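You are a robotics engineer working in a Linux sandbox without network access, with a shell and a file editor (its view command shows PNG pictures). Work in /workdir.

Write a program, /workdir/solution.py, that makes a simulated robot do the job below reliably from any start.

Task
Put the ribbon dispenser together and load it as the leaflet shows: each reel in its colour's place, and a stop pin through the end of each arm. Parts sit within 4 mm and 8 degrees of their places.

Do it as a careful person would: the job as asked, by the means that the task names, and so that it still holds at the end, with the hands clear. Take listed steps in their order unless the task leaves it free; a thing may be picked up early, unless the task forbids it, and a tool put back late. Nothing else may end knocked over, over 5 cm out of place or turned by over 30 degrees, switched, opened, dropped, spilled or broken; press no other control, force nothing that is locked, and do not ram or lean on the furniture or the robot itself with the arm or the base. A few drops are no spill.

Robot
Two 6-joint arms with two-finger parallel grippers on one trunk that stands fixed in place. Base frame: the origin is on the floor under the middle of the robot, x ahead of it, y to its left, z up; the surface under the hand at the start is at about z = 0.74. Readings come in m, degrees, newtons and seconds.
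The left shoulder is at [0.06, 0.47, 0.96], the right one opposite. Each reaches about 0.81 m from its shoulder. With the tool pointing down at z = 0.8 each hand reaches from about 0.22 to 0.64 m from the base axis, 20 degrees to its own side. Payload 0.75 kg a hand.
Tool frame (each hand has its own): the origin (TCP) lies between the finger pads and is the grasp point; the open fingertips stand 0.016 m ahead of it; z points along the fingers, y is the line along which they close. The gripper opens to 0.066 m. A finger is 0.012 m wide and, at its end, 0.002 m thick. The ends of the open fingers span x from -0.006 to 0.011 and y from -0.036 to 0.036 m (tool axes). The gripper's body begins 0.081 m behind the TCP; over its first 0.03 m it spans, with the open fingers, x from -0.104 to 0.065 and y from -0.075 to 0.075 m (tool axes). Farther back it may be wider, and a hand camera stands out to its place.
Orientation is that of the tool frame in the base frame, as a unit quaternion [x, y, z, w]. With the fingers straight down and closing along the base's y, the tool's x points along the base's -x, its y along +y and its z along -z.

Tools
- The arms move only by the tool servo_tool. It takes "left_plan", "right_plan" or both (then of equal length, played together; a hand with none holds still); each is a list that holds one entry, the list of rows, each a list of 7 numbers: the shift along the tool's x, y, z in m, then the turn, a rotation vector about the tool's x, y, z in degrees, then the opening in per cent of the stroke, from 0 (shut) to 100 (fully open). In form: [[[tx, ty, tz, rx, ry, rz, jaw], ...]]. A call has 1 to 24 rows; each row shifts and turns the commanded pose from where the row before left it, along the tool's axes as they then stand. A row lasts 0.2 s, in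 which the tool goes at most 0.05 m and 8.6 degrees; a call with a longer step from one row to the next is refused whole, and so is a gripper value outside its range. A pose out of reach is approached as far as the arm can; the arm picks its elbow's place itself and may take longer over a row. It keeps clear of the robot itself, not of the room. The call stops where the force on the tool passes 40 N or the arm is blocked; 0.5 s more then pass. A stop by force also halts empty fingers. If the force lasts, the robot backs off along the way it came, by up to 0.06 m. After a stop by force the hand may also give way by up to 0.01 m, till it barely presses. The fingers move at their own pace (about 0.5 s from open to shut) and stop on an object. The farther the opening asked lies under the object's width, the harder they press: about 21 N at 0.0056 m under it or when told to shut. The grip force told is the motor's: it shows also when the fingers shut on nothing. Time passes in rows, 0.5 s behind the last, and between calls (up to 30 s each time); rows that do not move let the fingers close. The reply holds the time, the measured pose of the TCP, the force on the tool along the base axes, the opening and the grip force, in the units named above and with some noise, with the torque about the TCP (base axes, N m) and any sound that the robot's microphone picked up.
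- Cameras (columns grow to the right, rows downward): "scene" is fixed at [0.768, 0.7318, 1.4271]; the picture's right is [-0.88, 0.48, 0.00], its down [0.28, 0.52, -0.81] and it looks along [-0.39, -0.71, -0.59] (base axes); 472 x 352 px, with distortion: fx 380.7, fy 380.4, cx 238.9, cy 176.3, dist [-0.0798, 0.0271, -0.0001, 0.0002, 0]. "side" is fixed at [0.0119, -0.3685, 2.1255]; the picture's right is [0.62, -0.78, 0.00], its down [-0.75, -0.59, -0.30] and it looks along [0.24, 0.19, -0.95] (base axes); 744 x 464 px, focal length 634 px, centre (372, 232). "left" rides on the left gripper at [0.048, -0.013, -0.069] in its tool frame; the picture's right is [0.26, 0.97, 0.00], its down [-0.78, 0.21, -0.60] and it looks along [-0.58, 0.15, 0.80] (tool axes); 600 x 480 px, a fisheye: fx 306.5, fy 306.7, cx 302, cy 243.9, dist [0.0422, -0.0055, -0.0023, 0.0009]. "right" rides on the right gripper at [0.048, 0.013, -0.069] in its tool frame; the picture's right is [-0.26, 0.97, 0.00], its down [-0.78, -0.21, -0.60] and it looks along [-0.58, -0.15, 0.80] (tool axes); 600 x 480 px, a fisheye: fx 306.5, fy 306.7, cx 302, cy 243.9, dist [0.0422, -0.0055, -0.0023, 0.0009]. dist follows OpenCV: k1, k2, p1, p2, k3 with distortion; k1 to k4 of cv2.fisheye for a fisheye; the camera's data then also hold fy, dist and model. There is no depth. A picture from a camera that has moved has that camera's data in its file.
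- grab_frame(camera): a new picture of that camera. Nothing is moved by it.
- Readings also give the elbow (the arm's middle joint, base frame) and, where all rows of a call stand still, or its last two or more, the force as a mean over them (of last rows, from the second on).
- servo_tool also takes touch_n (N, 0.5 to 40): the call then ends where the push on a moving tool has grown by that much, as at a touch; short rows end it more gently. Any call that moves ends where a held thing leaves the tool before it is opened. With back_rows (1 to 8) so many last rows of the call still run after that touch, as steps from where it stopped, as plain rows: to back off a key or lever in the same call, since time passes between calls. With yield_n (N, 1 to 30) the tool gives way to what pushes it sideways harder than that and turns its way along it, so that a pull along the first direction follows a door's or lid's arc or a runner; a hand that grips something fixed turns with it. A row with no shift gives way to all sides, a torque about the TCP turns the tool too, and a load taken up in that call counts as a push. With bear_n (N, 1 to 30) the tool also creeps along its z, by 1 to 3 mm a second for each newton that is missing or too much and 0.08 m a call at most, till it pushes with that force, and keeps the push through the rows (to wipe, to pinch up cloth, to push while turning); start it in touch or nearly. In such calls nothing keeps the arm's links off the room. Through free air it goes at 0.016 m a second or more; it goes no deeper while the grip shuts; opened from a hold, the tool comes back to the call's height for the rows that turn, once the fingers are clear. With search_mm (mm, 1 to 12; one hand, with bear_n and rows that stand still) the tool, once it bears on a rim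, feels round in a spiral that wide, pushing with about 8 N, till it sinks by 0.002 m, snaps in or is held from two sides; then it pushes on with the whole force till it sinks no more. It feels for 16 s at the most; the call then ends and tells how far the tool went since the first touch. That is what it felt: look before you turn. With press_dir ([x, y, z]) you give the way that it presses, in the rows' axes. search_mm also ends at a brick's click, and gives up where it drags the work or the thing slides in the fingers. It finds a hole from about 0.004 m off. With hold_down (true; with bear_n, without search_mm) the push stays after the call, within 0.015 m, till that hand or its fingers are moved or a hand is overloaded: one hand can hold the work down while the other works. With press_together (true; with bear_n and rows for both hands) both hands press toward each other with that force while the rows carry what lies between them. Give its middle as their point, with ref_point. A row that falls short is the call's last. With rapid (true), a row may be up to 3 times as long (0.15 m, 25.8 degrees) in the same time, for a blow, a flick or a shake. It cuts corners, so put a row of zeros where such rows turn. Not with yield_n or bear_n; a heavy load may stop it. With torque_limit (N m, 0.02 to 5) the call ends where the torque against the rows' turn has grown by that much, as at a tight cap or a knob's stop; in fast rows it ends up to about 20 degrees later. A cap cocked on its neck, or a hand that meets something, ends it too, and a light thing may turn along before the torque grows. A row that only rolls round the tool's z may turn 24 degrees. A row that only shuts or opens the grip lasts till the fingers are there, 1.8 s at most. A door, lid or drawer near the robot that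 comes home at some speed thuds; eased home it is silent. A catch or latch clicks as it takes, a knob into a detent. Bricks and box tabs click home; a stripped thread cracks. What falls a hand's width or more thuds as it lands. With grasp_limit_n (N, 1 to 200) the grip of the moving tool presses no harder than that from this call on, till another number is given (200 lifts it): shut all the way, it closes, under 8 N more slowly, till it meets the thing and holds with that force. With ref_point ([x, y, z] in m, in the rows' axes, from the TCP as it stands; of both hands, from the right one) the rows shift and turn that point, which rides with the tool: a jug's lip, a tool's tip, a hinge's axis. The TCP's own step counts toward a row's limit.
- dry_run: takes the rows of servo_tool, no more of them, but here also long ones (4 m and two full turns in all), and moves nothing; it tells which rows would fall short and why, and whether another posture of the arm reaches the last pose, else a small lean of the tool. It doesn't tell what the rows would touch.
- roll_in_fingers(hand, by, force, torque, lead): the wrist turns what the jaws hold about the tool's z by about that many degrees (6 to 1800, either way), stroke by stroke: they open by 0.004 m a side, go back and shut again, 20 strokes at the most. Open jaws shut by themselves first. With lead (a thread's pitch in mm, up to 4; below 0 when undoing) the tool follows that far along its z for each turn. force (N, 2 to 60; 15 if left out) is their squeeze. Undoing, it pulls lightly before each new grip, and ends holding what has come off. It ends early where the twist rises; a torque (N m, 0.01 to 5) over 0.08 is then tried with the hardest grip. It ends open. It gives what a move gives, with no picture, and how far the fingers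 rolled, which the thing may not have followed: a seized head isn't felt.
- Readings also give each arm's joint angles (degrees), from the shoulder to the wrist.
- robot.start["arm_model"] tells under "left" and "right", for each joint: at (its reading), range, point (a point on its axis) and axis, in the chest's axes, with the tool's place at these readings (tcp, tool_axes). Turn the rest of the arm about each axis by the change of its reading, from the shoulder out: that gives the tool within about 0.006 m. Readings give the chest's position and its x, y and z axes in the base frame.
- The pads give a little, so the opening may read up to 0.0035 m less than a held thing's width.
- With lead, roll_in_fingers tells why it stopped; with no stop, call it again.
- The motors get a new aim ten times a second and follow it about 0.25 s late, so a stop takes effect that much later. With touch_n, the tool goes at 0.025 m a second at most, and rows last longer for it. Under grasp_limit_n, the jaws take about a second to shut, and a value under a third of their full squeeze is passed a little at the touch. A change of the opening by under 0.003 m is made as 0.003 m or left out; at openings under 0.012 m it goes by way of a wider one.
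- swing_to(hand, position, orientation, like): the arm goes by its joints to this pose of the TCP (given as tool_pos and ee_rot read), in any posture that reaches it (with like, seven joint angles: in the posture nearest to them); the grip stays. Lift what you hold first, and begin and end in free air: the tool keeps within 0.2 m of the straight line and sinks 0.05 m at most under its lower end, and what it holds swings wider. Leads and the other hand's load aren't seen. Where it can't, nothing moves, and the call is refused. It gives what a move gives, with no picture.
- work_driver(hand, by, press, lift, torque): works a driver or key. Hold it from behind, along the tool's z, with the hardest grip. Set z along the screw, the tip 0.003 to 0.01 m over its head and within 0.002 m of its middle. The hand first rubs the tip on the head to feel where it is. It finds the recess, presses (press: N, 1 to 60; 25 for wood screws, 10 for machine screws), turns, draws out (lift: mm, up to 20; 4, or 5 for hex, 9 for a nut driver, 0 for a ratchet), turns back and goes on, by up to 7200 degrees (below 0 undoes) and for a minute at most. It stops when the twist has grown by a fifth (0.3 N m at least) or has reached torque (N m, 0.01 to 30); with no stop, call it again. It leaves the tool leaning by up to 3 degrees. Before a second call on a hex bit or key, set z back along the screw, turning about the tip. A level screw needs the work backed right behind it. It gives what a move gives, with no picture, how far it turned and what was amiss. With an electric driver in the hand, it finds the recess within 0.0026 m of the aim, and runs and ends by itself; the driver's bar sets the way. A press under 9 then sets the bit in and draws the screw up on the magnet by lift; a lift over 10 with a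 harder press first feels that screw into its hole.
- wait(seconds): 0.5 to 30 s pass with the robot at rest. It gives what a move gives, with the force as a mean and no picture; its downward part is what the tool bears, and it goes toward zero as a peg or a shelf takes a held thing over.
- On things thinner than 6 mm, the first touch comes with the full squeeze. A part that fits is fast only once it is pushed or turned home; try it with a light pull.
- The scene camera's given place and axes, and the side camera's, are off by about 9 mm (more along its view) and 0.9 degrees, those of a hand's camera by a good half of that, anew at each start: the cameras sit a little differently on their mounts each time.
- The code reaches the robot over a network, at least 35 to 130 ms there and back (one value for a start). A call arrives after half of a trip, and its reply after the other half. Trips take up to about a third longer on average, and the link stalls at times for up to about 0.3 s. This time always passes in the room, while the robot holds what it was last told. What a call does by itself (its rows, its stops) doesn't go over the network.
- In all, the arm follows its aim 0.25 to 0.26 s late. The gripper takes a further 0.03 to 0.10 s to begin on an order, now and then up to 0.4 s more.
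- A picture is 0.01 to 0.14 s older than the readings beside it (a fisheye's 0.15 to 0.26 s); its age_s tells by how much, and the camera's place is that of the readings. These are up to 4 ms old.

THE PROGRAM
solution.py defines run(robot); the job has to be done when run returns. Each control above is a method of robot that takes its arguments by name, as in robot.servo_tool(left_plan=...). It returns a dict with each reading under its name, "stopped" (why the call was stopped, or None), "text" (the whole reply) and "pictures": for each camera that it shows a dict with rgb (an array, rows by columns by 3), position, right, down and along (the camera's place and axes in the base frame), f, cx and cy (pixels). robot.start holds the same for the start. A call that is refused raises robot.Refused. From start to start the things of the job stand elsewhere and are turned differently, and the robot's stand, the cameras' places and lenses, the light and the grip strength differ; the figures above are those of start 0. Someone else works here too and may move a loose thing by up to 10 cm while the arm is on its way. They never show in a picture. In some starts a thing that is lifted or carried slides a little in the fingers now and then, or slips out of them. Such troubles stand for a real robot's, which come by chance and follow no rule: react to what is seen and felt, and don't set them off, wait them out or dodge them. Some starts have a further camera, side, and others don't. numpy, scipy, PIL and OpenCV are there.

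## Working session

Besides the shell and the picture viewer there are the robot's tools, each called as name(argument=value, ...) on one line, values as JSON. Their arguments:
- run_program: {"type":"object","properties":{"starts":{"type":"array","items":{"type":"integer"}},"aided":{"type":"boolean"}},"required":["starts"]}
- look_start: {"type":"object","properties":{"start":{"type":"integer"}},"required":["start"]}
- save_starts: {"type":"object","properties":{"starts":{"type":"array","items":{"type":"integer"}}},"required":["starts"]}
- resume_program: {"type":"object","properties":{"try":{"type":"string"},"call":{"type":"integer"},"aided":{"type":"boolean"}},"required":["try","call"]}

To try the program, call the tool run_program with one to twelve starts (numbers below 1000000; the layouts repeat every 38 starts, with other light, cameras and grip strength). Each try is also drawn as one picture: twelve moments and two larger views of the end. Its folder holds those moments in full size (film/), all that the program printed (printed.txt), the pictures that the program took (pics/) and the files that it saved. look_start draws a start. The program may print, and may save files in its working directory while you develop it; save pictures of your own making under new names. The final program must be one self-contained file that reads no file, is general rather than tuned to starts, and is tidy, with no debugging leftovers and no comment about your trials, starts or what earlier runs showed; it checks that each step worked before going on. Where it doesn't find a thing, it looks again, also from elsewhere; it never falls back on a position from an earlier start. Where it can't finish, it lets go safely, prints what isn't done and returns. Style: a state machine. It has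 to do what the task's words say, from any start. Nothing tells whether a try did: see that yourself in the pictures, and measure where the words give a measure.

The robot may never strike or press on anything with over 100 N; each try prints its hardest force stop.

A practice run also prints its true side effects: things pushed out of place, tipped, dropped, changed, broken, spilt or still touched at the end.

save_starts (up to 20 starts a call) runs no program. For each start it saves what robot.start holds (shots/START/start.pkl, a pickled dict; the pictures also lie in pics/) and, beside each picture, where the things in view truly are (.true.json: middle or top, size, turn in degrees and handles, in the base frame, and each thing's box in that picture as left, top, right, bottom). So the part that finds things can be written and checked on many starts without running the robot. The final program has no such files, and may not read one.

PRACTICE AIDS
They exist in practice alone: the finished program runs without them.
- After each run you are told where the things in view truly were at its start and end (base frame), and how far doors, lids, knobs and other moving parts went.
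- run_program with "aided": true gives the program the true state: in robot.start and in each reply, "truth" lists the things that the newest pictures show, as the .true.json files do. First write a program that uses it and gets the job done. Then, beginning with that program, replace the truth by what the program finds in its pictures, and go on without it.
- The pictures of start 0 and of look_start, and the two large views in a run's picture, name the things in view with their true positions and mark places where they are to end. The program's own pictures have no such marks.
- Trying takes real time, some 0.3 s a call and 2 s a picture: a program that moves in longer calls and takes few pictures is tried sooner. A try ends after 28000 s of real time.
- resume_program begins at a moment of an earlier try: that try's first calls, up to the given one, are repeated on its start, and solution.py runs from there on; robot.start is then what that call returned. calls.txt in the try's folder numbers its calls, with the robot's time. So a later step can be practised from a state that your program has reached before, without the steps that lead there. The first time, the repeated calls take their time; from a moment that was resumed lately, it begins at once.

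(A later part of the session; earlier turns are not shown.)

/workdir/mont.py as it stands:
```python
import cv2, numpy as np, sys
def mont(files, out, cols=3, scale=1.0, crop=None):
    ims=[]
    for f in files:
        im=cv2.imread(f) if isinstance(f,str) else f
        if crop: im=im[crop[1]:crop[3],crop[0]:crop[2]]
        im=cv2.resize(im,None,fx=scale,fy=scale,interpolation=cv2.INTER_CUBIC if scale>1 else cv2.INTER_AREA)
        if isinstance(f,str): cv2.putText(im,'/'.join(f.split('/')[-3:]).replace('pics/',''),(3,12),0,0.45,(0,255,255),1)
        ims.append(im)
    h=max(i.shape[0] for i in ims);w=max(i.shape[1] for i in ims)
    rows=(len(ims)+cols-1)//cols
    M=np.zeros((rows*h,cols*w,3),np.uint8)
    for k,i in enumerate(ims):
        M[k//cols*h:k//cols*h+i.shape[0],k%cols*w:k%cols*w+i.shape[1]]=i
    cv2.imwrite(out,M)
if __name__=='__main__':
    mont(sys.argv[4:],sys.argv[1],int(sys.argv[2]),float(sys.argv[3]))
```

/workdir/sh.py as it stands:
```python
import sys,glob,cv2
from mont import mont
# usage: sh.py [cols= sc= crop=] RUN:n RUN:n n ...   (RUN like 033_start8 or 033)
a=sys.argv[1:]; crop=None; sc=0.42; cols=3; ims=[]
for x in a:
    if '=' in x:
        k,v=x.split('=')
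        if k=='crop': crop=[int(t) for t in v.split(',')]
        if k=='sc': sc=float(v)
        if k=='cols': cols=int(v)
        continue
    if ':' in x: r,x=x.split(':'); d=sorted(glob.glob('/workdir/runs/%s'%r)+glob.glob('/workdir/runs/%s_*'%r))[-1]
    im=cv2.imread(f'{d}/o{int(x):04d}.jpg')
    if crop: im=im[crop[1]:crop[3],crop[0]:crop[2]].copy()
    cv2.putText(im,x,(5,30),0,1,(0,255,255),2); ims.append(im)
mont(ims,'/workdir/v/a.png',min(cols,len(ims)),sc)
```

```bash
cd /workdir && grep -n -i "force\b\|stopp\| N" runs/055_start25/log.txt | grep -v "F=.*w=0\.[0-9]* *$" | grep -i "stop\|force" | cut -c1-300 | head; tail -5 runs/055_start25/printed.txt
```

```text
337:   [346] 622.5 servo r n=2  p=[0.3962, -0.287, 0.783] F=[-2.9, -0.3, 12.2] w=0.0299 {'stops so far': '1, the hardest at 44 N', 'stopped in row 2 (right hand)': 'the force on the tool passed its limit at 44 N (the readings are from after the stop); the commanded pose is now the measured one'} sto
339:   [347] 623.5 servo r n=2  p=[0.3957, -0.2863, 0.7831] F=[-3.9, -2.1, 28.2] w=0.0299 {'stops so far': '1, the hardest at 44 N'} 
341:   [348] 624.5 servo r n=2  p=[0.3959, -0.2862, 0.7833] F=[-5.4, -1.8, 28.0] w=0.0299 {'stops so far': '1, the hardest at 44 N'} 
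343:   [349] 625.4 servo r n=2  p=[0.3959, -0.2862, 0.7833] F=[-3.2, -3.2, 28.6] w=0.0299 {'stops so far': '1, the hardest at 44 N'} 
345:   [350] 626.4 servo r n=1 {'grasp_limit_n': 200} p=[0.3968, -0.2873, 0.7836] F=[-3.7, -1.8, 25.3] w=0.0109 {'stops so far': '1, the hardest at 44 N'} 
346:   [351] 628.2 servo r n=6  p=[0.3954, -0.2885, 0.8142] F=[2.8, 1.6, -4.0] w=0.0109 {'stops so far': '1, the hardest at 44 N'} 
350:   [355] 631.6 swing r n=0  p=[0.3946, -0.2851, 0.816] F=[-0.4, 0.6, 1.9] w=0.0109 {'stops so far': '1, the hardest at 44 N'} 
351:   [356] 637.1 servo r n=24  p=[0.421, -0.0494, 0.9389] F=[-4.3, -3.6, 0.7] w=0.0109 {'stops so far': '1, the hardest at 44 N'} 
352:   [357] 641.3 servo r n=18  p=[0.3902, 0.0489, 0.9044] F=[1.1, 0.8, 1.7] w=0.0109 {'stops so far': '1, the hardest at 44 N'} 
353:   [358] 647.0 servo l n=24  p=[0.3815, 0.1249, 0.9407] F=[-2.8, 2.5, 1.3] w=0.066 {'stops so far': '1, the hardest at 44 N'} 
undone: []
```

```bash
cd /workdir && sed -n 300,352p runs/055_start25/log.txt | cut -c1-260; ls runs/055_start25 | grep "^o03[2-5]"
```

```text
   [313] 569.2 servo r n=8  p=[0.3891, -0.0882, 0.8834] F=[4.0, 2.7, -3.8] w=0.066  
STATE push_reel 3 at call 316, t=571.7, cpu=91
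home? 46.5 47.0
STATE take_pin 4 at call 317, t=572.7, cpu=91
  view 315 r foot:0.85/8/0 upright:0.82/26/3 brown:0.84/21/3
   [318] 576.8 servo r n=17  p=[0.514, -0.2591, 0.8288] F=[-5.0, -0.3, 1.8] w=0.0299  
  view 320 r first pin:0.94/18/4 foot:0.81/5/1 fourth pin:0.83/15/4 second pin:0.97/19/6
   [321] 579.2 servo r n=3  p=[0.5126, -0.2566, 0.8014] F=[0.8, 0.6, 2.4] w=0.0299  
   [322] 580.8 servo r n=5  p=[0.515, -0.258, 0.7805] F=[1.6, 0.6, 2.1] w=0.0299  
   [323] 581.8 servo r n=2  p=[0.5131, -0.2567, 0.7803] F=[1.3, 0.9, 1.2] w=0.0299  
    trim [-1.12  1.63 -0.17 -0.    0.04  0.01] -> [-1.24 -0.63 -0.5   0.44  0.33 -0.22]
   [324] 582.7 servo r n=2  p=[0.5124, -0.2558, 0.781] F=[1.1, 1.3, 0.9] w=0.0299  
    trim [-1.24 -0.63 -0.5   0.44  0.33 -0.22] -> [-0.55 -1.66 -0.2   0.89  0.65  0.01]
   [325] 583.7 servo r n=2  p=[0.5132, -0.2566, 0.7808] F=[-0.3, -0.5, 1.1] w=0.0299  
    trim [-0.55 -1.66 -0.2   0.89  0.65  0.01] -> [-0.92 -0.59 -0.16  0.67  0.64 -0.02]
   [326] 584.7 servo r n=1 {'grasp_limit_n': 200} p=[0.5139, -0.2568, 0.7805] F=[1.2, -0.7, 0.0] w=0.0112  
   [327] 586.6 servo r n=7  p=[0.5133, -0.2582, 0.8206] F=[0.6, 0.8, -3.5] w=0.0112  
in hand first pin 0 [ 0.06 -0.32  2.01 -0.6   0.42 -0.  ] 0.0112
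  view 329 r first pin:0.95/29/1 foot:0.97/5/1 fourth pin:0.82/17/3 second pin:0.97/19/1
   [330] 593.6 servo r n=24  p=[0.4152, -0.2701, 0.8704] F=[4.6, 3.4, -0.6] w=0.0112  
   [331] 596.1 servo r n=10  p=[0.4198, -0.2806, 0.9189] F=[4.0, 2.6, -1.9] w=0.0112  
DROP first pin [ 429.17 -269.15  891.98]
   [332] 597.3 servo r n=1 {'grasp_limit_n': 200} p=[0.4194, -0.2803, 0.9194] F=[3.6, 2.9, -1.8] w=0.0658 {'heard': 'thud'} 
   [333] 598.5 servo r n=1 {'grasp_limit_n': 200} p=[0.419, -0.2806, 0.9199] F=[1.3, 0.5, -1.8] w=0.0  
   dropped: the first pin has slipped out of the fingers
STATE search 4 at call 334, t=599.5, cpu=92
   [335] 604.5 servo r n=21  p=[0.4183, -0.2803, 0.9168] F=[1.4, 1.0, -2.4] w=0.066  
astray first pin 4 [0.78, 0.76, 0.76]
STATE take_pin 4 at call 338, t=608.5, cpu=94
  view 337 r first pin:0.31/8/14 first pin:0.31/8/3 first pin:0.50/8/3 first pin:0.76/23/4 foot:0.68/9/0 first pin:0.76/23/0 green:1.00/20/2 fourth pin:0.80/7/1 third pin:0.67/17/0 second pin:0.63/16/4
   [339] 614.1 servo r n=24  p=[0.4153, -0.2331, 0.8688] F=[4.6, 1.8, -1.9] w=0.0299  
   [340] 616.0 servo r n=7  p=[0.3906, -0.2922, 0.8258] F=[3.2, 1.0, -2.2] w=0.0299  
  view 342 r first pin:0.49/30/2 first pin:0.74/29/4 first pin:0.74/29/1 foot:0.96/11/5 orange:0.93/15/0 fourth pin:0.86/7/19 third pin:0.89/18/1 upright:0.20/5/0
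   [343] 618.8 servo r n=3  p=[0.3941, -0.2872, 0.7993] F=[-1.8, -1.8, 3.6] w=0.0299  
   [344] 620.3 servo r n=5  p=[0.3958, -0.2873, 0.7826] F=[-9.5, -2.6, 29.7] w=0.0299  
   [345] 621.3 servo r n=2  p=[0.396, -0.2872, 0.7825] F=[-10.1, -2.6, 30.5] w=0.0299  
    trim [-4.39 -1.3   3.01  0.37 -0.16  0.15] -> [-4.5  -1.33  2.74  0.37 -0.16  0.15]
   [346] 622.5 servo r n=2  p=[0.3962, -0.287, 0.783] F=[-2.9, -0.3, 12.2] w=0.0299 {'stops so far': '1, the hardest at 44 N', 'stopped in row 2 (right hand)': 'the force on the tool passed its limit at 44 N (the readings are from after the stop); the commande
    trim [-4.5  -1.33  2.74  0.37 -0.16  0.15] -> [-5.08 -1.32  2.94  0.25 -0.25  0.01]
   [347] 623.5 servo r n=2  p=[0.3957, -0.2863, 0.7831] F=[-3.9, -2.1, 28.2] w=0.0299 {'stops so far': '1, the hardest at 44 N'} 
    trim [-5.08 -1.32  2.94  0.25 -0.25  0.01] -> [-5.17 -0.56  3.    0.08 -0.32  0.33]
   [348] 624.5 servo r n=2  p=[0.3959, -0.2862, 0.7833] F=[-5.4, -1.8, 28.0] w=0.0299 {'stops so far': '1, the hardest at 44 N'} 
    trim [-5.17 -0.56  3.    0.08 -0.32  0.33] -> [-5.48 -0.57  2.99  0.04 -0.41  0.31]
   [349] 625.4 servo r n=2  p=[0.3959, -0.2862, 0.7833] F=[-3.2, -3.2, 28.6] w=0.0299 {'stops so far': '1, the hardest at 44 N'} 
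    trim [-5.48 -0.57  2.99  0.04 -0.41  0.31] -> [-5.5  -0.61  2.99 -0.01 -0.42  0.27]
   [350] 626.4 servo r n=1 {'grasp_limit_n': 200} p=[0.3968, -0.2873, 0.7836] F=[-3.7, -1.8, 25.3] w=0.0109 {'stops so far': '1, the hardest at 44 N'} 
   [351] 628.2 servo r n=6  p=[0.3954, -0.2885, 0.8142] F=[2.8, 1.6, -4.0] w=0.0109 {'stops so far': '1, the hardest at 44 N'} 
in hand first pin 1 [ 6.77  0.02  1.22  2.09 -1.79  0.  ] 0.0109
STATE fit_pin 4 at call 354, t=630.8, cpu=95
  view 353 r first pin:0.68/29/14 first pin:0.76/23/6 first pin:0.72/25/3 foot:1.00/7/0 orange:1.00/4/1 purple:0.90/10/6 fourth pin:0.94/7/1 third pin:0.95/19/0
   [355] 631.6 swing r n=0  p=[0.3946, -0.2851, 0.816] F=[-0.4, 0.6, 1.9] w=0.0109 {'stops so far': '1, the hardest at 44 N'} 
   [356] 637.1 servo r n=24  p=[0.421, -0.0494, 0.9389] F=[-4.3, -3.6, 0.7] w=0.0109 {'stops so far': '1, the hardest at 44 N'} 
   [357] 641.3 servo r n=18  p=[0.3902, 0.0489, 0.9044] F=[1.1, 0.8, 1.7] w=0.0109 {'stops so far': '1, the hardest at 44 N'} 
o0320.jpg
o0329.jpg
o0337.jpg
o0342.jpg
o0353.jpg
```

```bash
cd /workdir && python3 sh.py cols=2 sc=0.6 055_start25:337 342 353 2>&1 | tail -1
```

```text
(no output)
```

View /workdir/v/a.png

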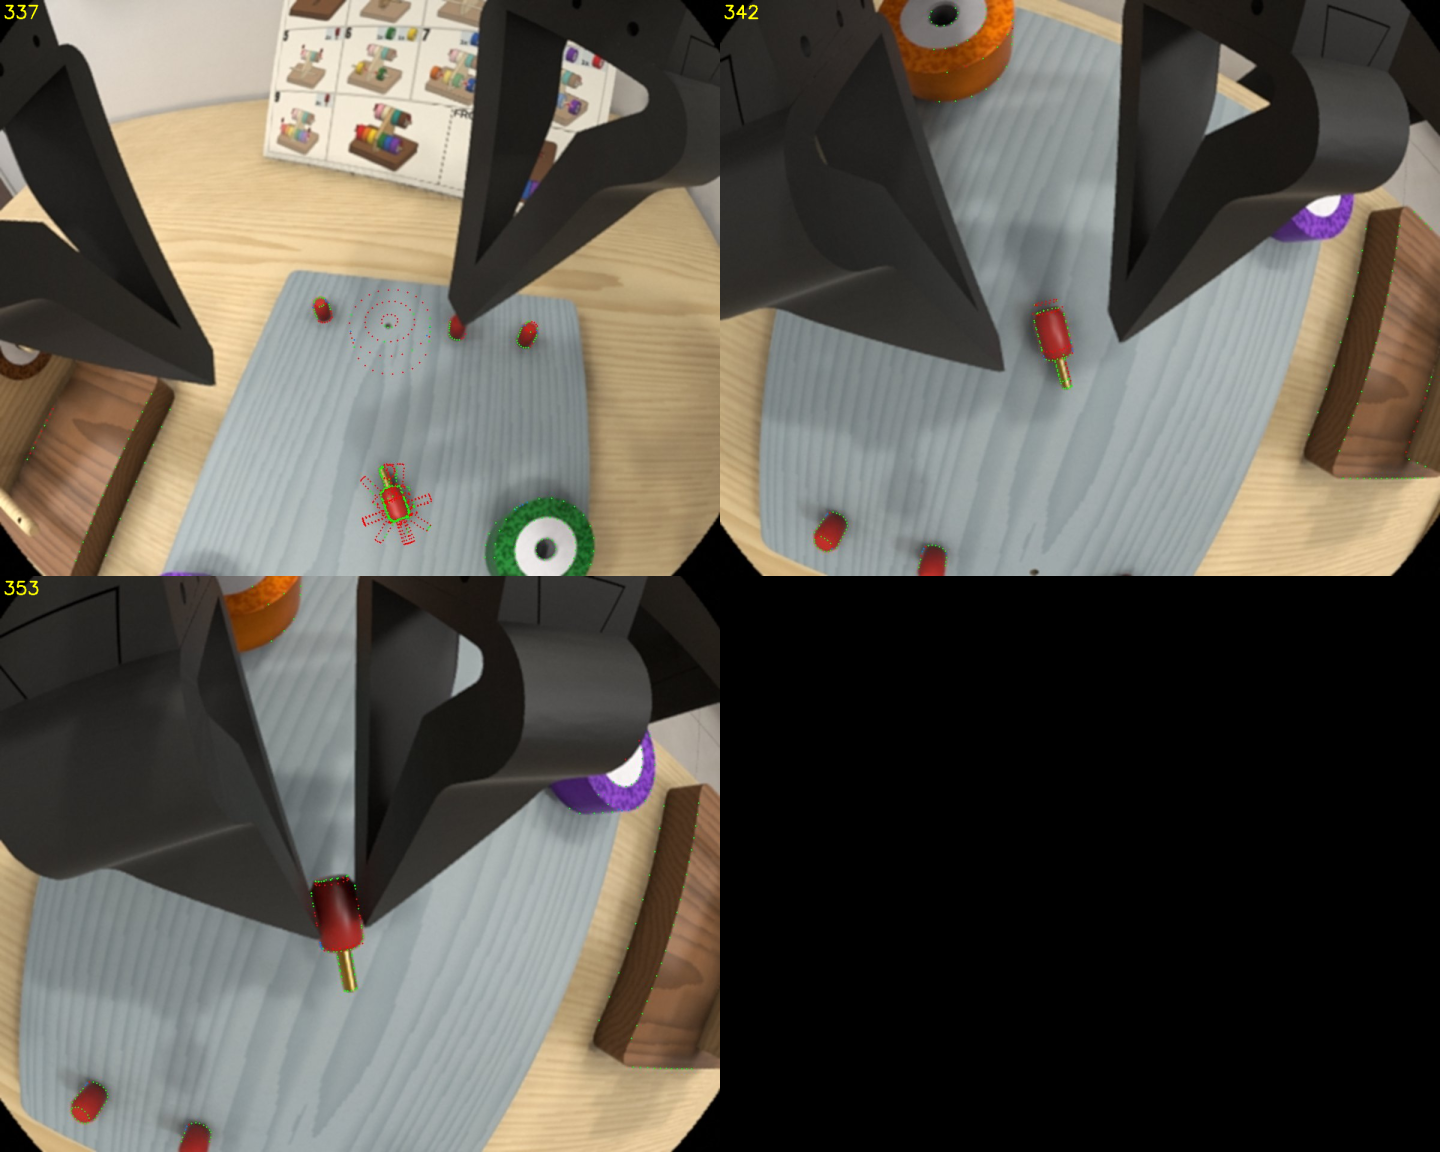

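```bash
cd /workdir && cat src/a_geometry.py src/b_shapes.py
```

```text
"""Put the ribbon dispenser together and load it as its leaflet shows.

The hand cameras fit the known outlines of the parts. A Kalman filter keeps the place of every part and
learns the errors of both arms from the same fits. A state machine works through the leaflet's steps.
Lengths are in metres and angles in radians; a pose is a 4 x 4 matrix.
"""
import copy
import itertools
from collections import Counter, deque

import cv2
import numpy as np
from scipy import ndimage
from scipy.spatial import ConvexHull
from scipy.spatial.distance import cdist
from scipy.spatial.transform import Rotation

rad, deg, norm = np.radians, np.degrees, np.linalg.norm
X, Y, Z = np.eye(3)
MM = 0.001


# ---------------------------------------------------------------- geometry

def unit(v):
    v = np.asarray(v, float)
    return v / (norm(v, axis=-1, keepdims=True) + 1e-15)


def turn(vector):
    """The pose that turns by a rotation vector."""
    T = np.eye(4)
    T[:3, :3] = cv2.Rodrigues(np.asarray(vector, float))[0]
    return T


def shift(vector):
    T = np.eye(4)
    T[:3, 3] = vector
    return T


def nudge(twist):
    """The pose that shifts by the first three numbers and turns by the last three."""
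    T = turn(twist[3:])
    T[:3, 3] = twist[:3]
    return T


def twist_of(T):
    return np.r_[T[:3, 3], Rotation.from_matrix(T[:3, :3]).as_rotvec()]


def inverse(T):
    out = np.eye(4)
    out[:3, :3] = T[:3, :3].T
    out[:3, 3] = -T[:3, 3] @ T[:3, :3]
    return out


def apply(T, points):
    return np.asarray(points) @ T[:3, :3].T + T[:3, 3]


def adjoint(T):
    """Carries a twist from the frame T into the frame that T is given in."""
    R, (x, y, z) = T[:3, :3], T[:3, 3]
    out = np.zeros((6, 6))
    out[:3, :3] = out[3:, 3:] = R
    out[:3, 3:] = np.array([[0, -z, y], [z, 0, -x], [-y, x, 0]]) @ R
    return out


def frame(position, z, y):
    """The pose at a position with this z axis and a y axis as near to the given one as can be."""
    z = unit(z)
    y = unit(y - z * (z @ y))
    T = shift(position)
    T[:3, :3] = np.c_[np.cross(y, z), y, z]
    return T


def standing(x, y, z, yaw=0.0):
    return shift([x, y, z]) @ turn(Z * yaw)


def yaw_of(T):
    return np.arctan2(T[1, 0], T[0, 0])


def heading(angle):
    return np.array([np.cos(angle), np.sin(angle), 0.0])


def bearing(way):
    return np.arctan2(way[1], way[0])


def wrap(angle, period=2 * np.pi):
    return (angle + period / 2) % period - period / 2


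def angle_between(a, b):
    return np.arccos(np.clip(unit(a) @ unit(b), -1, 1))


def line(A, B, step, turn_step=rad(6)):
    """Poses on the straight way from A (left out) to B."""
    way, spin = B[:3, 3] - A[:3, 3], twist_of(inverse(A) @ B)[3:]
    n = int(max(1, np.ceil(norm(way) / step), np.ceil(norm(spin) / turn_step)))
    return [shift(way * k / n) @ A @ turn(spin * k / n) for k in range(1, n + 1)]


def spread(mm, degrees):
    """The covariance of a pose from deviations along and about its axes."""
    return np.diag(np.r_[np.ones(3) * mm * MM, np.ones(3) * rad(degrees)] ** 2)


# ---------------------------------------------------------------- the robot's build

SIDE = {'left': 1, 'right': -1}
OTHER = {'left': 'right', 'right': 'left'}
SHOULDER = {hand: np.array([0.06, 0.47 * s, 0.96]) for hand, s in SIDE.items()}
UPPER_ARM, FOREARM, HAND_LENGTH = np.array([0.05955, 0.0, 0.3]), 0.3, 0.1997
JOINT_AXES = (Z, Y, Y, Z, Y, Z)
JOINT_LOW, JOINT_HIGH = rad([-175, -104, 22, -175, 6, -175]), rad([175, 70, 178, 175, 126, 175])
STROKE = 0.066
CAMERA_MOUNT = {hand: frame([0.0478, -0.0127 * s, -0.0695], [-0.5767, 0.1527 * s, 0.8026],
                            np.array([-0.7759, 0.2054 * s, -0.5965])) for hand, s in SIDE.items()}


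def links(hand, q):
    """The frames of the six joints and of the tool at the joint angles q."""
    steps = (SHOULDER[hand], 0 * Z, UPPER_ARM, FOREARM * Z, 0 * Z, 0 * Z)
    frames, T = [], np.eye(4)
    for step, axis, angle in zip(steps, JOINT_AXES, q):
        T = T @ shift(step) @ turn(axis * angle)
        frames.append(T)
    return frames + [T @ shift(HAND_LENGTH * Z)]


def forward(hand, q):
    return links(hand, q)[-1]


def jacobian(hand, q):
    """The tool's twist, in its own axes, for a unit turn of each joint."""
    *joints, tool = links(hand, q)
    back = inverse(tool)
    return np.array([adjoint(back @ T)[:, 3:] @ axis for T, axis in zip(joints, JOINT_AXES)]).T


def leeway(q):
    """How far the joints are from their limits, from a stretched elbow and from a straight wrist."""
    return min((q - JOINT_LOW).min(), (JOINT_HIGH - q).min())


def solve(hand, T):
    """The joint angles (elbow up, wrist bent forward) that give the tool pose T, or None."""
    wrist = T[:3, 3] - HAND_LENGTH * T[:3, 2] - SHOULDER[hand]
    upper, crook = norm(UPPER_ARM), np.arctan2(UPPER_ARM[0], UPPER_ARM[2])
    cosine = (wrist @ wrist - upper ** 2 - FOREARM ** 2) / (2 * upper * FOREARM)
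    if abs(cosine) > 1:
        return None
    bend = np.arccos(cosine)
    waist = np.arctan2(wrist[1], wrist[0])
    lean = (np.arctan2(np.hypot(*wrist[:2]), wrist[2]) - crook
            - np.arctan2(FOREARM * np.sin(bend), upper + FOREARM * np.cos(bend)))
    M = (turn(Z * waist) @ turn(Y * (lean + bend + crook)))[:3, :3].T @ T[:3, :3]
    return np.array([waist, lean, bend + crook, np.arctan2(M[1, 2], M[0, 2]), np.arccos(np.clip(M[2, 2], -1, 1)),
                     np.arctan2(M[2, 1], -M[2, 0])])


def read_joints(reply, hand):
    """An arm's joint angles from a reply, refined by the tool's pose, which is told more finely."""
    s, told = SIDE[hand], rad(reply[hand + '_joint angles'])
    q = np.array([-s * told[0], told[1], told[3], -s * told[4], told[5], -s * told[6]])
    T = shift(reply[hand + '_tool_pos'])
    T[:3, :3] = Rotation.from_quat(reply[hand + '_ee_rot']).as_matrix()
    scale = np.repeat([10.0, 0.8], 3)
    J = jacobian(hand, q) * scale[:, None]
    return q + np.linalg.solve(J.T @ J + np.eye(6), J.T @ (scale * twist_of(inverse(forward(hand, q)) @ T)))


def finger_corners(width, side, heights):
    """Corners of a finger's cross-sections at some distances from its tip, in the tool frame."""
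    corners = []
    for h in heights:
        inner, outer = width / 2 + 0.05 * h, width / 2 + min(0.0025 + 0.42 * h, 0.028)
        corners += [[x, side * y, 0.016 - h] for y in (inner, outer)
                    for x in (max(-0.001 - 0.36 * h, -0.026), min(0.009 + 0.25 * h, 0.026))]
    return np.array(corners)


def hand_balls(width):
    """Balls (x, y, z, radius) in the tool frame that stand for the fingers, the gripper and its cameras."""
    fingers = np.vstack([finger_corners(width, s, (0, 0.008, 0.018, 0.03, 0.042, 0.054, 0.066, 0.08)) for s in (1, -1)])
    fingers = np.vstack([fingers * [share, 1, 1] for share in (1, 0.35)])
    body = [[x, y, -0.093, 0.013] for x in (-0.013, 0.013) for y in np.linspace(-0.063, 0.063, 7)]
    body += [[0.052, y, -0.082, 0.018] for y in (-0.012, 0.012)] + [[0.035, 0, -0.11, 0.022]]
    body += [[-0.082, 0, -0.123, 0.029], [-0.045, 0, -0.125, 0.024], [0, 0, -0.135, 0.042], [0, 0, -0.19, 0.04]]
    return np.vstack([np.c_[fingers, np.zeros(len(fingers))], body])


def arm_balls(hand, q):
    """Balls in the base frame that stand for the forearm."""
    elbow, wrist = (T[:3, 3] for T in links(hand, q)[2:4])
    return np.c_[np.linspace(elbow, wrist, 8), np.full(8, 0.038)]


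def carry(T, balls):
    return np.c_[apply(T, balls[:, :3]), balls[:, 3]]


# ---------------------------------------------------------------- the parts' shapes

TABLE, BOARD_TOP, FOOT_TOP, SLOT_DEPTH = 0.740, 0.758, 0.768, 0.014
REEL_RADIUS, HUB_RADIUS, BORE_RADIUS, REEL_WIDTH = 0.027, 0.0165, 0.00545, 0.025
PIN_RADIUS, PIN_HEAD, SHAFT_RADIUS, PIN_SHAFT = 0.006, 0.018, 0.002, 0.014
PLATE_HALF, TENON_DEPTH, ROD_RADIUS = 0.009, 0.020, 0.005
PLATE_OUTLINE = np.array([[72, 0], [72, 100], [66, 108.5], [56, 111.5], [36, 109], [-66, 60.5], [-72, 52],
                          [-72, 0]]) * MM
# Each of the upright's two rods: its y and z, and how far its holes and its ends lie from the plate's middle.
RODS = {'upper': (0.050, 0.088, 0.068, 0.078), 'lower': (-0.050, 0.043, 0.0935, 0.1035)}


def edge(points, tangents, face, other_face):
    """Samples of an edge: point, tangent, the normals of the two faces that meet there, and a weight."""
    n = len(points)
    columns = [np.broadcast_to(np.asarray(c, float), (n, 3)) for c in (points, tangents, face, other_face)]
    return np.c_[np.hstack(columns), np.full(n, min(1.0, 4.0 / n))]


def straight(a, b, n, face, other_face):
    return edge(np.linspace(a, b, n), unit(np.subtract(b, a)), face, other_face)


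def spokes(axis, n):
    u = unit(np.cross(axis, [0.3, 0.5, 0.81]))
    angles = np.linspace(0, 2 * np.pi, n, endpoint=False)[:, None]
    return np.cos(angles) * u + np.sin(angles) * np.cross(axis, u)


def ring(centre, axis, radius, n, rim=False):
    """A circle on the face whose normal is axis: a mark on that face, or the rim of a cylinder."""
    out = spokes(axis, n)
    samples = edge(centre + radius * out, np.cross(axis, out), axis, out if rim else axis)
    samples[:, 12] *= 2
    return samples


def flanks(a, b, radius, n, eye):
    """The two lines that bound a cylinder as it is seen from eye."""
    axis = unit(b - a)
    toward = eye - a - axis * (axis @ (eye - a))
    near = min(radius / (norm(toward) + 1e-9), 1.0)
    if near > 0.9:
        return []
    normals = [near * unit(toward) + s * np.sqrt(1 - near ** 2) * np.cross(axis, unit(toward)) for s in (1, -1)]
    return [straight(a + radius * m, b + radius * m, n, unit(eye - a), -unit(eye - a)) for m in normals]


def solid(points):
    """The planes (outward normal, offset) of the convex hull of some points."""
    return np.unique(ConvexHull(points).equations.round(6) + 0.0, axis=0)


def box(low, high):
    return np.array(list(itertools.product(*zip(low, high))))


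def cylinder(a, b, radius):
    rim = radius * spokes(unit(np.subtract(b, a)), 16)
    return np.vstack([a + rim, b + rim])


class Shape:
    """A part's convex pieces, and the edges that it shows to an eye given in the part's own frame."""
    round = False

    def __init__(self, *pieces):
        self.corners = np.vstack(pieces)
        self.solids = [solid(piece) for piece in pieces]
        self.radius = norm(self.corners, axis=1).max()
        self.balls = np.c_[self.corners, np.zeros(len(self.corners))]

    def edges(self, eye):
        return []

    def nearest(self, T, other):
        """Of the poses in which the part looks as it does at T, the one nearest to another pose."""
        return frame(T[:3, 3], T[:3, 2], other[:3, 1]) if self.round else T


class Slab(Shape):
    """A board or the foot, with its origin in the middle of its top. The foot's slot runs along y."""

    def __init__(self, half_x, half_y, height, slot=False):
        super().__init__(box([-half_x, -half_y, -height], [half_x, half_y, 0]))
        self.half = np.array([half_x, half_y])
        self.lines = []
        for out, along in ((X, Y), (-X, Y), (Y, X), (-Y, X)):
            middle, reach = out * np.r_[self.half, 0], along * np.r_[self.half - 0.018, 0]
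            self.lines.append(straight(middle - reach, middle + reach, 20, Z, out))
            self.lines.append(straight(middle - reach - height * Z, middle + reach - height * Z, 10, -Z, out))
            if slot:
                middle, reach = out * [0.0091, 0.030, 0], along * [0.005, 0.025, 0]
                self.lines.append(straight(middle - reach, middle + reach, 10 if out[0] else 4, Z, Z))

    def edges(self, eye):
        return self.lines

    def nearest(self, T, other):
        return T if T[:3, 0] @ other[:3, 0] > 0 else T @ turn(np.pi * Z)


class Upright(Shape):
    """Origin at the root of the tenon; x along the rods, to the right as seen from the front; z up."""
    girth = 2 * PLATE_HALF

    def __init__(self):
        plate = np.array([[x, y, z] for x in (-PLATE_HALF, PLATE_HALF) for y, z in PLATE_OUTLINE])
        super().__init__(plate, box([-PLATE_HALF, -0.03, -TENON_DEPTH], [PLATE_HALF, 0.03, 0]),
                         *(cylinder([-end, y, z], [end, y, z], ROD_RADIUS) for y, z, _, end in RODS.values()))
        self.lines = []
        for s in (1, -1):
            for a, b, n, out in (((72, 5), (72, 94), 12, Y), ((-72, 5), (-72, 47), 7, -Y),
                                 ((-58, 64.5), (32, 107.5), 16, unit([0, -0.477, 1])),
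                                 ((35, 0), (68, 0), 5, -Z), ((-35, 0), (-68, 0), 5, -Z),
                                 ((30, -4), (30, -16), 3, Y), ((-30, -4), (-30, -16), 3, -Y),
                                 ((-25, -20), (25, -20), 7, -Z)):
                ends = [np.r_[s * PLATE_HALF, np.array(p) * MM] for p in (a, b)]
                self.lines.append(straight(*ends, n, s * X, out))

    def edges(self, eye):
        found = list(self.lines)
        for (y, z, hole, end), s in itertools.product(RODS.values(), (1, -1)):
            tip = np.array([s * end, y, z])
            found += flanks(np.array([s * 0.014, y, z]), tip - s * 0.003 * X, ROD_RADIUS, 12, eye)
            if norm(eye - tip) < 0.2:
                found.append(ring(tip - s * MM * X, s * X, ROD_RADIUS, 10))
                out = spokes(Z, 10)
                rim = 0.0021 * out + [s * hole, 0, 0]
                rim[:, 2] = np.sqrt(ROD_RADIUS ** 2 - rim[:, 1] ** 2)
                up = unit(rim * [0, 1, 1])
                found.append(edge(rim + [0, y, z], np.cross(up, out), up, up))
        return found


class Reel(Shape):
    """Origin in its middle, z along its bore."""
    round, girth = True, 2 * REEL_RADIUS

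    def __init__(self):
        super().__init__(cylinder(-REEL_WIDTH / 2 * Z, REEL_WIDTH / 2 * Z, REEL_RADIUS))
        self.lines = [ring(s * REEL_WIDTH / 2 * Z, s * Z, radius, n, radius == REEL_RADIUS) for s in (1, -1)
                      for radius, n in ((BORE_RADIUS, 12), (HUB_RADIUS, 24), (REEL_RADIUS, 24))]

    def edges(self, eye):
        return self.lines + flanks(-0.009 * Z, 0.009 * Z, REEL_RADIUS, 4, eye)


class Pin(Shape):
    """Origin under the head, z from the shaft to the head."""
    round, girth = True, 2 * PIN_RADIUS

    def __init__(self):
        head = np.vstack([cylinder(0 * Z, (PIN_HEAD - 0.0015) * Z, PIN_RADIUS), PIN_HEAD * Z + 0.0045 * spokes(Z, 16)])
        super().__init__(head, cylinder(-PIN_SHAFT * Z, 0 * Z, SHAFT_RADIUS))
        self.lines = [ring(PIN_HEAD * Z, Z, 0.0045, 16), ring(0 * Z, -Z, PIN_RADIUS, 20, True),
                      ring(-PIN_SHAFT * Z, -Z, SHAFT_RADIUS, 12, True)]

    def edges(self, eye):
        return (self.lines + flanks(0.001 * Z, (PIN_HEAD - 0.003) * Z, PIN_RADIUS, 6, eye)
                + flanks(-(PIN_SHAFT - 0.002) * Z, -0.002 * Z, SHAFT_RADIUS, 6, eye))


class Fingers(Shape):
    """Both fingers at some opening, in the tool frame, with the edges that the hand's own camera sees."""

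    def __init__(self, width):
        super().__init__(*(finger_corners(width, s, (0, 0.03, 0.06, 0.095)) for s in (1, -1)))
        self.lines = []
        for s in (1, -1):
            near, far = np.array([0.0091, s * width / 2, 0.015]), np.array([-0.0005, s * width / 2, 0.015])
            outer = near + s * 0.0025 * Y
            for a, way, n in ((near, far - near, 5), (far, 0.04 * np.array([-0.3527, s * 0.0968, -1]), 14),
                              (outer, 0.03 * np.array([0.205, s * 0.4172, -1]), 14)):
                margin = 0.2 if n == 5 else 0.08
                self.lines.append(straight(a + margin * way, a + (1 - margin) * way, n, X - Z, Z - X))

    def edges(self, eye):
        return self.lines


FOOT, BOARD = Slab(0.105, 0.090, 0.028, slot=True), Slab(0.150, 0.120, 0.018)
UPRIGHT, REEL, PIN = Upright(), Reel(), Pin()
TRUNK = solid(box([-0.3, -0.7, 0], [0.18, 0.7, 0.84]))
```

```bash
cd /workdir && cat src/c_vision.py src/d_world.py
```

```text
# ---------------------------------------------------------------- pictures

class View:
    """A picture from a hand's fisheye camera, with that arm's joint angles and opening."""

    def __init__(self, picture, hand, joints, width):
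        self.hand, self.joints, self.width = hand, joints, width
        self.rgb = picture['rgb']
        self.lab = cv2.cvtColor(self.rgb.astype(np.float32) / 255, cv2.COLOR_RGB2Lab)
        self.centre = np.float32([picture['cx'], picture['cy']])
        self.focal, self.lens = np.float32([picture['f'], picture['fy']]), np.float32([*picture['dist'][::-1], 1])
        self.size = np.array(self.rgb.shape[1::-1])
        self.ridges = {}

    def project(self, points):
        """Pixels of points given in the camera's frame."""
        off = np.hypot(points[..., 0], points[..., 1]) + 1e-12
        angle = np.minimum(np.arctan2(off, points[..., 2]), 1.6)
        return self.centre + self.focal * points[..., :2] * (angle * np.polyval(self.lens, angle ** 2) / off)[..., None]

    def inside(self, pixels):
        return (((pixels > 6) & (pixels < self.size - 7)).all(-1)
                & (norm((pixels - self.centre) / self.focal, axis=-1) < 1.08))

    def sample(self, image, pixels):
        """Values of an image at a two-dimensional array of pixels."""
        pixels = pixels.astype(np.float32)
        return cv2.remap(image, pixels[..., 0], pixels[..., 1], cv2.INTER_LINEAR, borderMode=cv2.BORDER_REPLICATE)

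    def cells(self, points, tangents):
        """Where in the ridge maps some edge samples fall: direction, row and column."""
        pixels = self.project(points)
        ahead = self.project(points + 5e-4 * tangents) - pixels
        direction = np.round(np.arctan2(ahead[..., 0], -ahead[..., 1]) / (np.pi / 8)).astype(int) % 8
        u, v = np.clip(pixels + 0.5, 0, self.size - 1).astype(int).transpose(2, 0, 1)
        return direction, v, u

    def channels(self, shape):
        """The image in which a shape's edges are sought: the dark fingers need no colour."""
        if isinstance(shape, Fingers):
            return np.dstack([self.rgb.max(2).clip(50, 130).astype(np.float32)] * 3) / 3
        return self.lab * np.float32([1, 1.5, 1.5])

    def ridge_maps(self, shape, blur):
        """For eight directions of an edge's normal: how surely (0 to 255) such an edge runs within about blur pixels."""
        key = isinstance(shape, Fingers)
        if (key, 0) not in self.ridges:
            image = cv2.GaussianBlur(self.channels(shape), (0, 0), 1.0)
            gx, gy = (cv2.Sobel(image, -1, *order) / 8 for order in ((1, 0), (0, 1)))
            xx, xy, yy = (gx * gx).sum(2), (gx * gy).sum(2), (gy * gy).sum(2)
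            direction, strength = np.arctan2(2 * xy, xx - yy), (xx + yy) / (xx + yy + 4.0)
            self.ridges[key, 0] = [np.uint8(255 * strength * np.maximum(np.cos(direction - k * np.pi / 4), 0) ** 2)
                                   for k in range(8)]
        if (key, blur) not in self.ridges:
            disc = cv2.getStructuringElement(cv2.MORPH_ELLIPSE, (2 * blur - 1,) * 2)
            self.ridges[key, blur] = np.array([cv2.GaussianBlur(cv2.dilate(m, disc), (0, 0), 0.6 * blur)
                                               for m in self.ridges[key, 0]])
        return self.ridges[key, blur]


def behind(points, T, planes, shrink):
    """Which points a convex solid at the pose T hides from an eye at the origin."""
    normals = planes[:, :3] @ T[:3, :3].T
    start = planes[:, 3] - normals @ T[:3, 3] + shrink
    end = points @ normals.T + start
    cut = start / (start - end + 1e-15)
    enter = np.where((start > 0) & (end <= 0), cut, 0).max(1)
    leave = np.where((start <= 0) & (end > 0), cut, 1).min(1)
    return (enter < leave) & ~((start > 0) & (end > 0)).any(1)


class Screens:
    """What may hide things from a camera: convex solids and balls, in the camera's frame."""

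    def __init__(self, solids, balls):
        self.solids, self.balls = solids, balls

    def hide(self, points):
        hidden = np.zeros(len(points), bool)
        for T, planes, shrink in self.solids:
            hidden |= behind(points, T, planes, shrink)
        if len(self.balls):
            depth = self.balls[:, :3] @ unit(points).T
            miss = (self.balls[:, :3] ** 2).sum(1)[:, None] - depth ** 2
            hidden |= ((miss < self.balls[:, 3:] ** 2) & (depth > 0) & (depth < norm(points, axis=1))).any(0)
        return hidden


class Outline:
    """The samples of a shape's edges that a view should show if the shape is at T in the camera's frame."""

    def __init__(self, view, shape, T, screens):
        self.view, self.shape = view, shape
        eye = inverse(T)[:3, 3]
        groups = shape.edges(eye)
        samples = np.vstack(groups)
        group = np.repeat(np.arange(len(groups)), [len(g) for g in groups])
        pitch = np.array([norm(g[1, :3] - g[0, :3]) for g in groups])[group]
        sight = unit(eye - samples[:, :3])
        facing = np.c_[(sight * samples[:, 6:9]).sum(1), (sight * samples[:, 9:12]).sum(1)]
        crease = (facing.min(1) > 0) & ((samples[:, 6:9] * samples[:, 9:12]).sum(1) < 0.9)
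        self.points, self.tangents = samples[:, :3], samples[:, 3:6]
        points = apply(T, self.points)
        keep = (facing.max(1) > 0.1) & view.inside(view.project(points))
        if not isinstance(shape, Fingers):
            own = Screens([(T, planes, 0.0008) for planes in shape.solids], [])
            keep[keep] = ~own.hide(points[keep])
            keep[keep] = ~screens.hide(points[keep])
        self.points, self.tangents, self.weights = self.points[keep], self.tangents[keep], samples[keep, 12]
        self.crease, group = crease[keep], group[keep]
        pixels, normals = self.pixels(T)
        apart = pixels[None] - pixels[:, None]
        across = np.abs((apart * normals[:, None]).sum(2))
        along = np.abs((apart * (normals[:, ::-1] * [1, -1])[:, None]).sum(2))
        pitch = pitch[keep] * view.focal[0] / norm(points[keep], axis=1)
        beside = (np.abs(normals @ normals.T) > 0.9) & (along < 0.6 * pitch + 1) & (group[:, None] != group)
        beside &= self.crease[:, None] | ~self.crease
        self.clear = ~(beside & (across < 3.5)).any(1)

    def pixels(self, T):
        """The samples' pixels and the edges' normals in the picture."""
        pixels = self.view.project(apply(T, self.points))
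        ahead = self.view.project(apply(T, self.points + 1e-4 * self.tangents))
        return pixels, unit(ahead - pixels)[:, ::-1] * [1, -1]

    def slopes(self, T, normals):
        """How far each sample moves across its edge, in pixels, for a unit twist of the shape."""
        here = self.view.project(apply(T, self.points))
        return np.array([((self.view.project(apply(T @ nudge(1e-5 * d), self.points)) - here) * normals).sum(1)
                         for d in np.eye(6)]).T / 1e-5

    def scores(self, T, twists, blur):
        """How well the picture's edges agree with the outline for each of many twists of the shape."""
        turns = Rotation.from_rotvec(twists[:, 3:]).as_matrix()
        points = apply(T, np.einsum('kij,nj->kni', turns, self.points) + twists[:, None, :3])
        cells = self.view.cells(points, np.einsum('kij,nj->kni', T[:3, :3] @ turns, self.tangents))
        weights = self.weights * np.where(self.crease, 0.4, 1.0)
        return self.view.ridge_maps(self.shape, blur)[cells] @ weights / (255 * weights.sum())

    def measure(self, image, T, reach):
        """The nearest strong edge across each sample: its offset and its steepness."""
        pixels, normals = self.pixels(T)
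        steps = np.arange(-reach - 3, reach + 3.01, 0.5)
        across = pixels[:, None] + steps[:, None] * normals[:, None]
        along = (normals[:, ::-1] * [1, -1])[:, None]
        profile = sum(self.view.sample(image, across + k * along) for k in (-1.5, -0.5, 0.5, 1.5)) / 4
        steep = norm(ndimage.gaussian_filter1d(profile, 1.8, axis=1, order=1), axis=2) * 2
        peak = (steep[:, 1:-1] >= steep[:, :-2]) & (steep[:, 1:-1] > steep[:, 2:]) & (np.abs(steps[1:-1]) <= reach)
        best = (steep[:, 1:-1] * peak * np.exp(-0.6 * (steps[1:-1] / reach) ** 2)).argmax(1)
        rows = np.arange(len(pixels))
        a, b, c = (steep[rows, best + k] for k in range(3))
        offsets = steps[best + 1] + np.clip(0.25 * (a - c) / (a - 2 * b + c - 1e-9), -0.25, 0.25)
        return normals, offsets, b * peak[rows, best]


def search(outline, T, covariance, blur, random):
    """The twist within a covariance at which an outline agrees best with the picture, from coarse to fine."""
    values, vectors = np.linalg.eigh(covariance)
    root = vectors * np.sqrt(values.clip(0))
    tries = random.standard_normal((2500, 6)) * 1.3
    tries[0] = 0
    for step, scale in ((0.4, blur), (0.2, (blur + 1) // 2), (0.1, (blur + 3) // 4), (0.04, 1), (0.0, 1)):
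        merit = outline.scores(T, tries @ root.T, scale) - 0.004 * (tries ** 2).sum(1)
        best = tries[np.argsort(-merit)[:30]]
        tries = np.vstack([best, np.repeat(best, 25, 0) + step * random.standard_normal((750, 6))])
    return root @ best[0]


class Fit:
    """A shape fitted to a view, from a guess T of its pose in the camera's frame and that guess's covariance."""

    def __init__(self, view, shape, T, covariance, screens, random, doubt=None, start=None):
        self.twist, self.prior, self.covariance = np.zeros(6), covariance, covariance
        self.support = self.evidence = self.surprise = 0.0
        if start is not None:
            self.twist = start
        else:
            outline = Outline(view, shape, T, screens)
            if len(outline.points) < 8:
                return
            doubt = covariance if doubt is None else doubt
            slopes = outline.slopes(T, outline.pixels(T)[1])
            blur = np.percentile(np.sqrt(((slopes @ doubt) * slopes).sum(1)), 80)
            if blur > 1.8:
                self.twist = search(outline, T, doubt, int(np.clip(blur / 2.5, 1, 8)), random)
        image, prior = view.channels(shape), np.linalg.inv(covariance)
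        for reach, anew in ((4.0, self.twist.any()), (3.0, False), (2.0, True), (2.0, False)):
            now = T @ nudge(self.twist)
            if anew:
                outline = Outline(view, shape, now, screens)
                if outline.clear.sum() < 8:
                    return
            normals, offsets, steepness = outline.measure(image, now, reach)
            slopes = outline.slopes(now, normals)
            weights = outline.weights * outline.clear * np.clip((steepness - 0.7) / 3, 0, 1) / 0.3 ** 2
            step = np.zeros(6)
            for scale in (reach / 2, reach / 3, reach / 4):
                trust = weights / (1 + ((offsets - slopes @ step) / scale) ** 2) ** 2
                information = prior + slopes.T @ (slopes * trust[:, None])
                step = np.linalg.solve(information, slopes.T @ (trust * offsets) - prior @ self.twist)
            self.twist = twist_of(nudge(self.twist) @ nudge(step))
        self.pose, self.covariance = T @ nudge(self.twist), np.linalg.inv(information)
        self.outline, self.met = outline, (np.abs(offsets - slopes @ step) < 0.9) & (steepness > 1.2)
        counted = outline.weights * outline.clear * np.where(outline.crease, 0.3, 1.0)
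        self.evidence = counted.sum()
        self.support = counted @ self.met / self.evidence
        self.surprise = self.twist @ prior @ self.twist


# ---------------------------------------------------------------- the estimate of robot and parts

FIT_ERROR = spread(0.12, 0.12)
WANDER = spread(0.5, 0.12)


def standing_doubt(shape, mm, degrees):
    """The covariance of a part that stands flat at a known level."""
    return spread([mm, mm, 0.5], [0.15, 0.15, 0.1 if shape.round else degrees])


def sliding(T, shape, mm, degrees):
    """The covariance of a slide over a level top, for a part at the pose T; a round one shows no turn about its axis."""
    into = adjoint(inverse(shift(-T[:3, 3]) @ T))
    into[5] *= not shape.round
    return into @ spread([mm, mm, 0], [0, 0, degrees]) @ into.T


class Node:
    """A frame whose pose in its parent's frame is part of the filter's state."""

    def __init__(self, name, parent, pose, columns, shape=None):
        self.name, self.parent, self.pose, self.columns, self.shape = name, parent, pose, columns, shape
        self.lost = False


class Chain:
    """An arm's joints as a frame: their readings are known, their offsets are part of the filter's state."""

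    def __init__(self, hand, parent, columns):
        self.hand, self.parent, self.columns = hand, parent, columns
        self.joints, self.offsets, self.width = np.zeros(6), np.zeros(6), STROKE

    @property
    def pose(self):
        return forward(self.hand, self.joints + self.offsets)


class World:
    """A Kalman filter over a tree of frames: the arms' errors, the cameras' mounts and the parts' poses."""

    def __init__(self):
        self.covariance, self.nodes, self.parts, self.fences = np.zeros((0, 0)), [], [], []
        self.random = np.random.default_rng(0)
        self.chain, self.tool, self.camera = {}, {}, {}
        for hand, s in SIDE.items():
            base = self.add(hand + ' base', None, np.eye(4), spread(1.5 * (1 + 0.3 * s), 0.05))
            self.chain[hand] = Chain(hand, base, self.grow(np.diag(rad([0.8, 1, 1.2, 2, 2.5, 2.5]) ** 2)))
            self.tool[hand] = self.add(hand + ' tool', self.chain[hand], np.eye(4), WANDER)
            self.camera[hand] = self.add(hand + ' camera', self.tool[hand], CAMERA_MOUNT[hand],
                                         spread([3.5, 3.5, 6], 0.45))

    def grow(self, covariance):
        n = len(self.covariance)
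        self.covariance = np.pad(self.covariance, (0, 6))
        self.covariance[n:, n:] = covariance
        return slice(n, n + 6)

    def add(self, name, parent, pose, covariance, shape=None):
        node = Node(name, parent, pose, self.grow(covariance), shape)
        self.nodes.append(node)
        if shape is not None:
            self.parts.append(node)
        return node

    def discard(self, part):
        self.parts.remove(part)
        self.nodes.remove(part)
        self.covariance = np.delete(np.delete(self.covariance, part.columns, 0), part.columns, 1)
        for node in self.nodes:
            if node.columns.start > part.columns.start:
                node.columns = slice(node.columns.start - 6, node.columns.start)

    def pose(self, node, within=None):
        T = np.eye(4)
        while node is not None:
            T, node = node.pose @ T, node.parent
        return T if within is None else inverse(self.pose(within)) @ T

    def slope(self, node, within=None):
        """How a frame's pose, in the base frame or within another frame, depends on the filter's state."""
        J, T, link = np.zeros((6, len(self.covariance))), np.eye(4), node
        while link is not None:
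            own = jacobian(link.hand, link.joints + link.offsets) if isinstance(link, Chain) else np.eye(6)
            J[:, link.columns] = adjoint(inverse(T)) @ own
            T, link = link.pose @ T, link.parent
        return J if within is None else J - adjoint(inverse(T) @ self.pose(within)) @ self.slope(within)

    def doubt(self, node, within=None):
        J = self.slope(node, within)
        return J @ self.covariance @ J.T

    def correct(self, J, prior, twist, posterior):
        """Takes in that a pose with the slope J and the covariance prior was found at twist, with posterior."""
        gain = self.covariance @ J.T @ np.linalg.inv(prior)
        self.covariance = self.covariance - gain @ (prior - posterior) @ gain.T
        self.covariance = (self.covariance + self.covariance.T) / 2
        change = gain @ twist
        for node in self.nodes:
            node.pose = node.pose @ nudge(change[node.columns])
        for chain in self.chain.values():
            chain.offsets = chain.offsets + change[chain.columns]

    def loosen(self, node, covariance):
        self.covariance[node.columns, node.columns] += covariance

    def put(self, node, parent, pose, covariance):
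        """Forgets what was known of a frame's pose and starts from a new guess."""
        node.parent, node.pose, node.lost = parent, pose, False
        self.covariance[node.columns] = self.covariance[:, node.columns] = 0
        self.loosen(node, covariance)

    def reframe(self, node, T):
        """Gives a frame another of the poses in which its part looks the same."""
        F = np.eye(len(self.covariance))
        F[node.columns, node.columns] = adjoint(inverse(T))
        node.pose, self.covariance = node.pose @ T, F @ self.covariance @ F.T

    def load(self, hand):
        """The part that a hand holds, or None."""
        return next((part for part in self.parts if part.parent is self.tool[hand]), None)

    def track(self, hand, joints, width):
        """Takes in an arm's readings. The errors that its offsets don't explain change as the arm moves."""
        chain, tool = self.chain[hand], self.tool[hand]
        kept = np.exp(-norm(joints - chain.joints) / 1.0)
        chain.joints, chain.width = joints, width
        tool.pose = nudge(kept * twist_of(tool.pose))
        self.covariance[tool.columns] *= kept
        self.covariance[:, tool.columns] *= kept
        self.loosen(tool, (1 - kept ** 2) * WANDER)

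    def tool_at(self, hand, joints):
        """Where the tool truly is when the joints read these angles."""
        chain = self.chain[hand]
        return chain.parent.pose @ forward(hand, joints + chain.offsets) @ self.tool[hand].pose

    def joints_for(self, hand, T, margin=rad(2)):
        """What the joints read when the tool truly is at T, or None if that is out of reach."""
        chain = self.chain[hand]
        joints = solve(hand, inverse(chain.parent.pose) @ T @ inverse(self.tool[hand].pose))
        if joints is None or leeway(joints - chain.offsets) < margin:
            return None
        return joints - chain.offsets

    def screens(self, hand, but=None, parts=True, camera=None):
        """What may hide something from a hand's camera: the robot, the table and all parts but one."""
        back = inverse(self.pose(self.camera[hand]) if camera is None else camera)
        solids = [(back, np.array([[0, 0, 1, -TABLE]]), 0.002)]
        for part in self.parts if parts else ():
            if part is not but and not part.lost:
                solids += [(back @ self.pose(part), planes, 0.0008) for planes in part.shape.solids]
        shrink = 0.0005 if but is not None and but.parent is self.tool[hand] else -0.0015
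        solids += [(inverse(self.camera[hand].pose), planes, shrink) for planes in Fingers(self.chain[hand].width).solids]
        far = self.chain[OTHER[hand]]
        tool = back @ self.pose(self.tool[far.hand])
        solids += [(tool, planes, -0.0015) for planes in Fingers(far.width).solids]
        balls = np.vstack([carry(tool, hand_balls(far.width)), carry(back, arm_balls(far.hand, far.joints))])
        return Screens(solids, balls[balls[:, 3] > 0] * [1, 1, 1, 1.25])

    def fit(self, view, part, shape=None, doubt=None, guess=None):
        """Fits a part to a view, searching within a doubt or starting from a guess in the camera's frame."""
        camera = self.camera[view.hand]
        T, J = self.pose(part, camera), self.slope(part, camera)
        start = None if guess is None else twist_of(inverse(T) @ part.shape.nearest(guess, T))
        fit = Fit(view, shape or part.shape, T, J @ self.covariance @ J.T + FIT_ERROR, self.screens(view.hand, part),
                  self.random, doubt, start)
        fit.slope = J
        return fit

    def accept(self, fit, least=0.55, expected=False):
        """Takes a fit in if it is good. Gives True, False, or None if too little of the part shows to tell.

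        Of a part that is expected, a few edges will do if they are just where they should be."""
        if fit.evidence < (2 if expected and fit.support > 0.8 and fit.surprise < 10 else 6):
            return None
        if fit.support < least or fit.surprise > 30:
            return False
        self.correct(fit.slope, fit.prior, fit.twist, fit.covariance)
        return True

    def observe(self, view, part, least=0.55, expected=False):
        place = self.pose(part, self.camera[view.hand])[:3, 3]
        if angle_between(place, Z) > 1.1 + np.arctan2(part.shape.radius, norm(place)):
            return None
        return self.accept(self.fit(view, part), least, expected)

    def begin(self, view):
        """Makes the view's readings the current ones, with the noise that they have."""
        self.track(view.hand, view.joints, view.width)
        self.loosen(self.tool[view.hand], spread(0.1, 0.05))

    def observe_fingers(self, view):
        return self.accept(self.fit(view, self.tool[view.hand], Fingers(view.width)))
```

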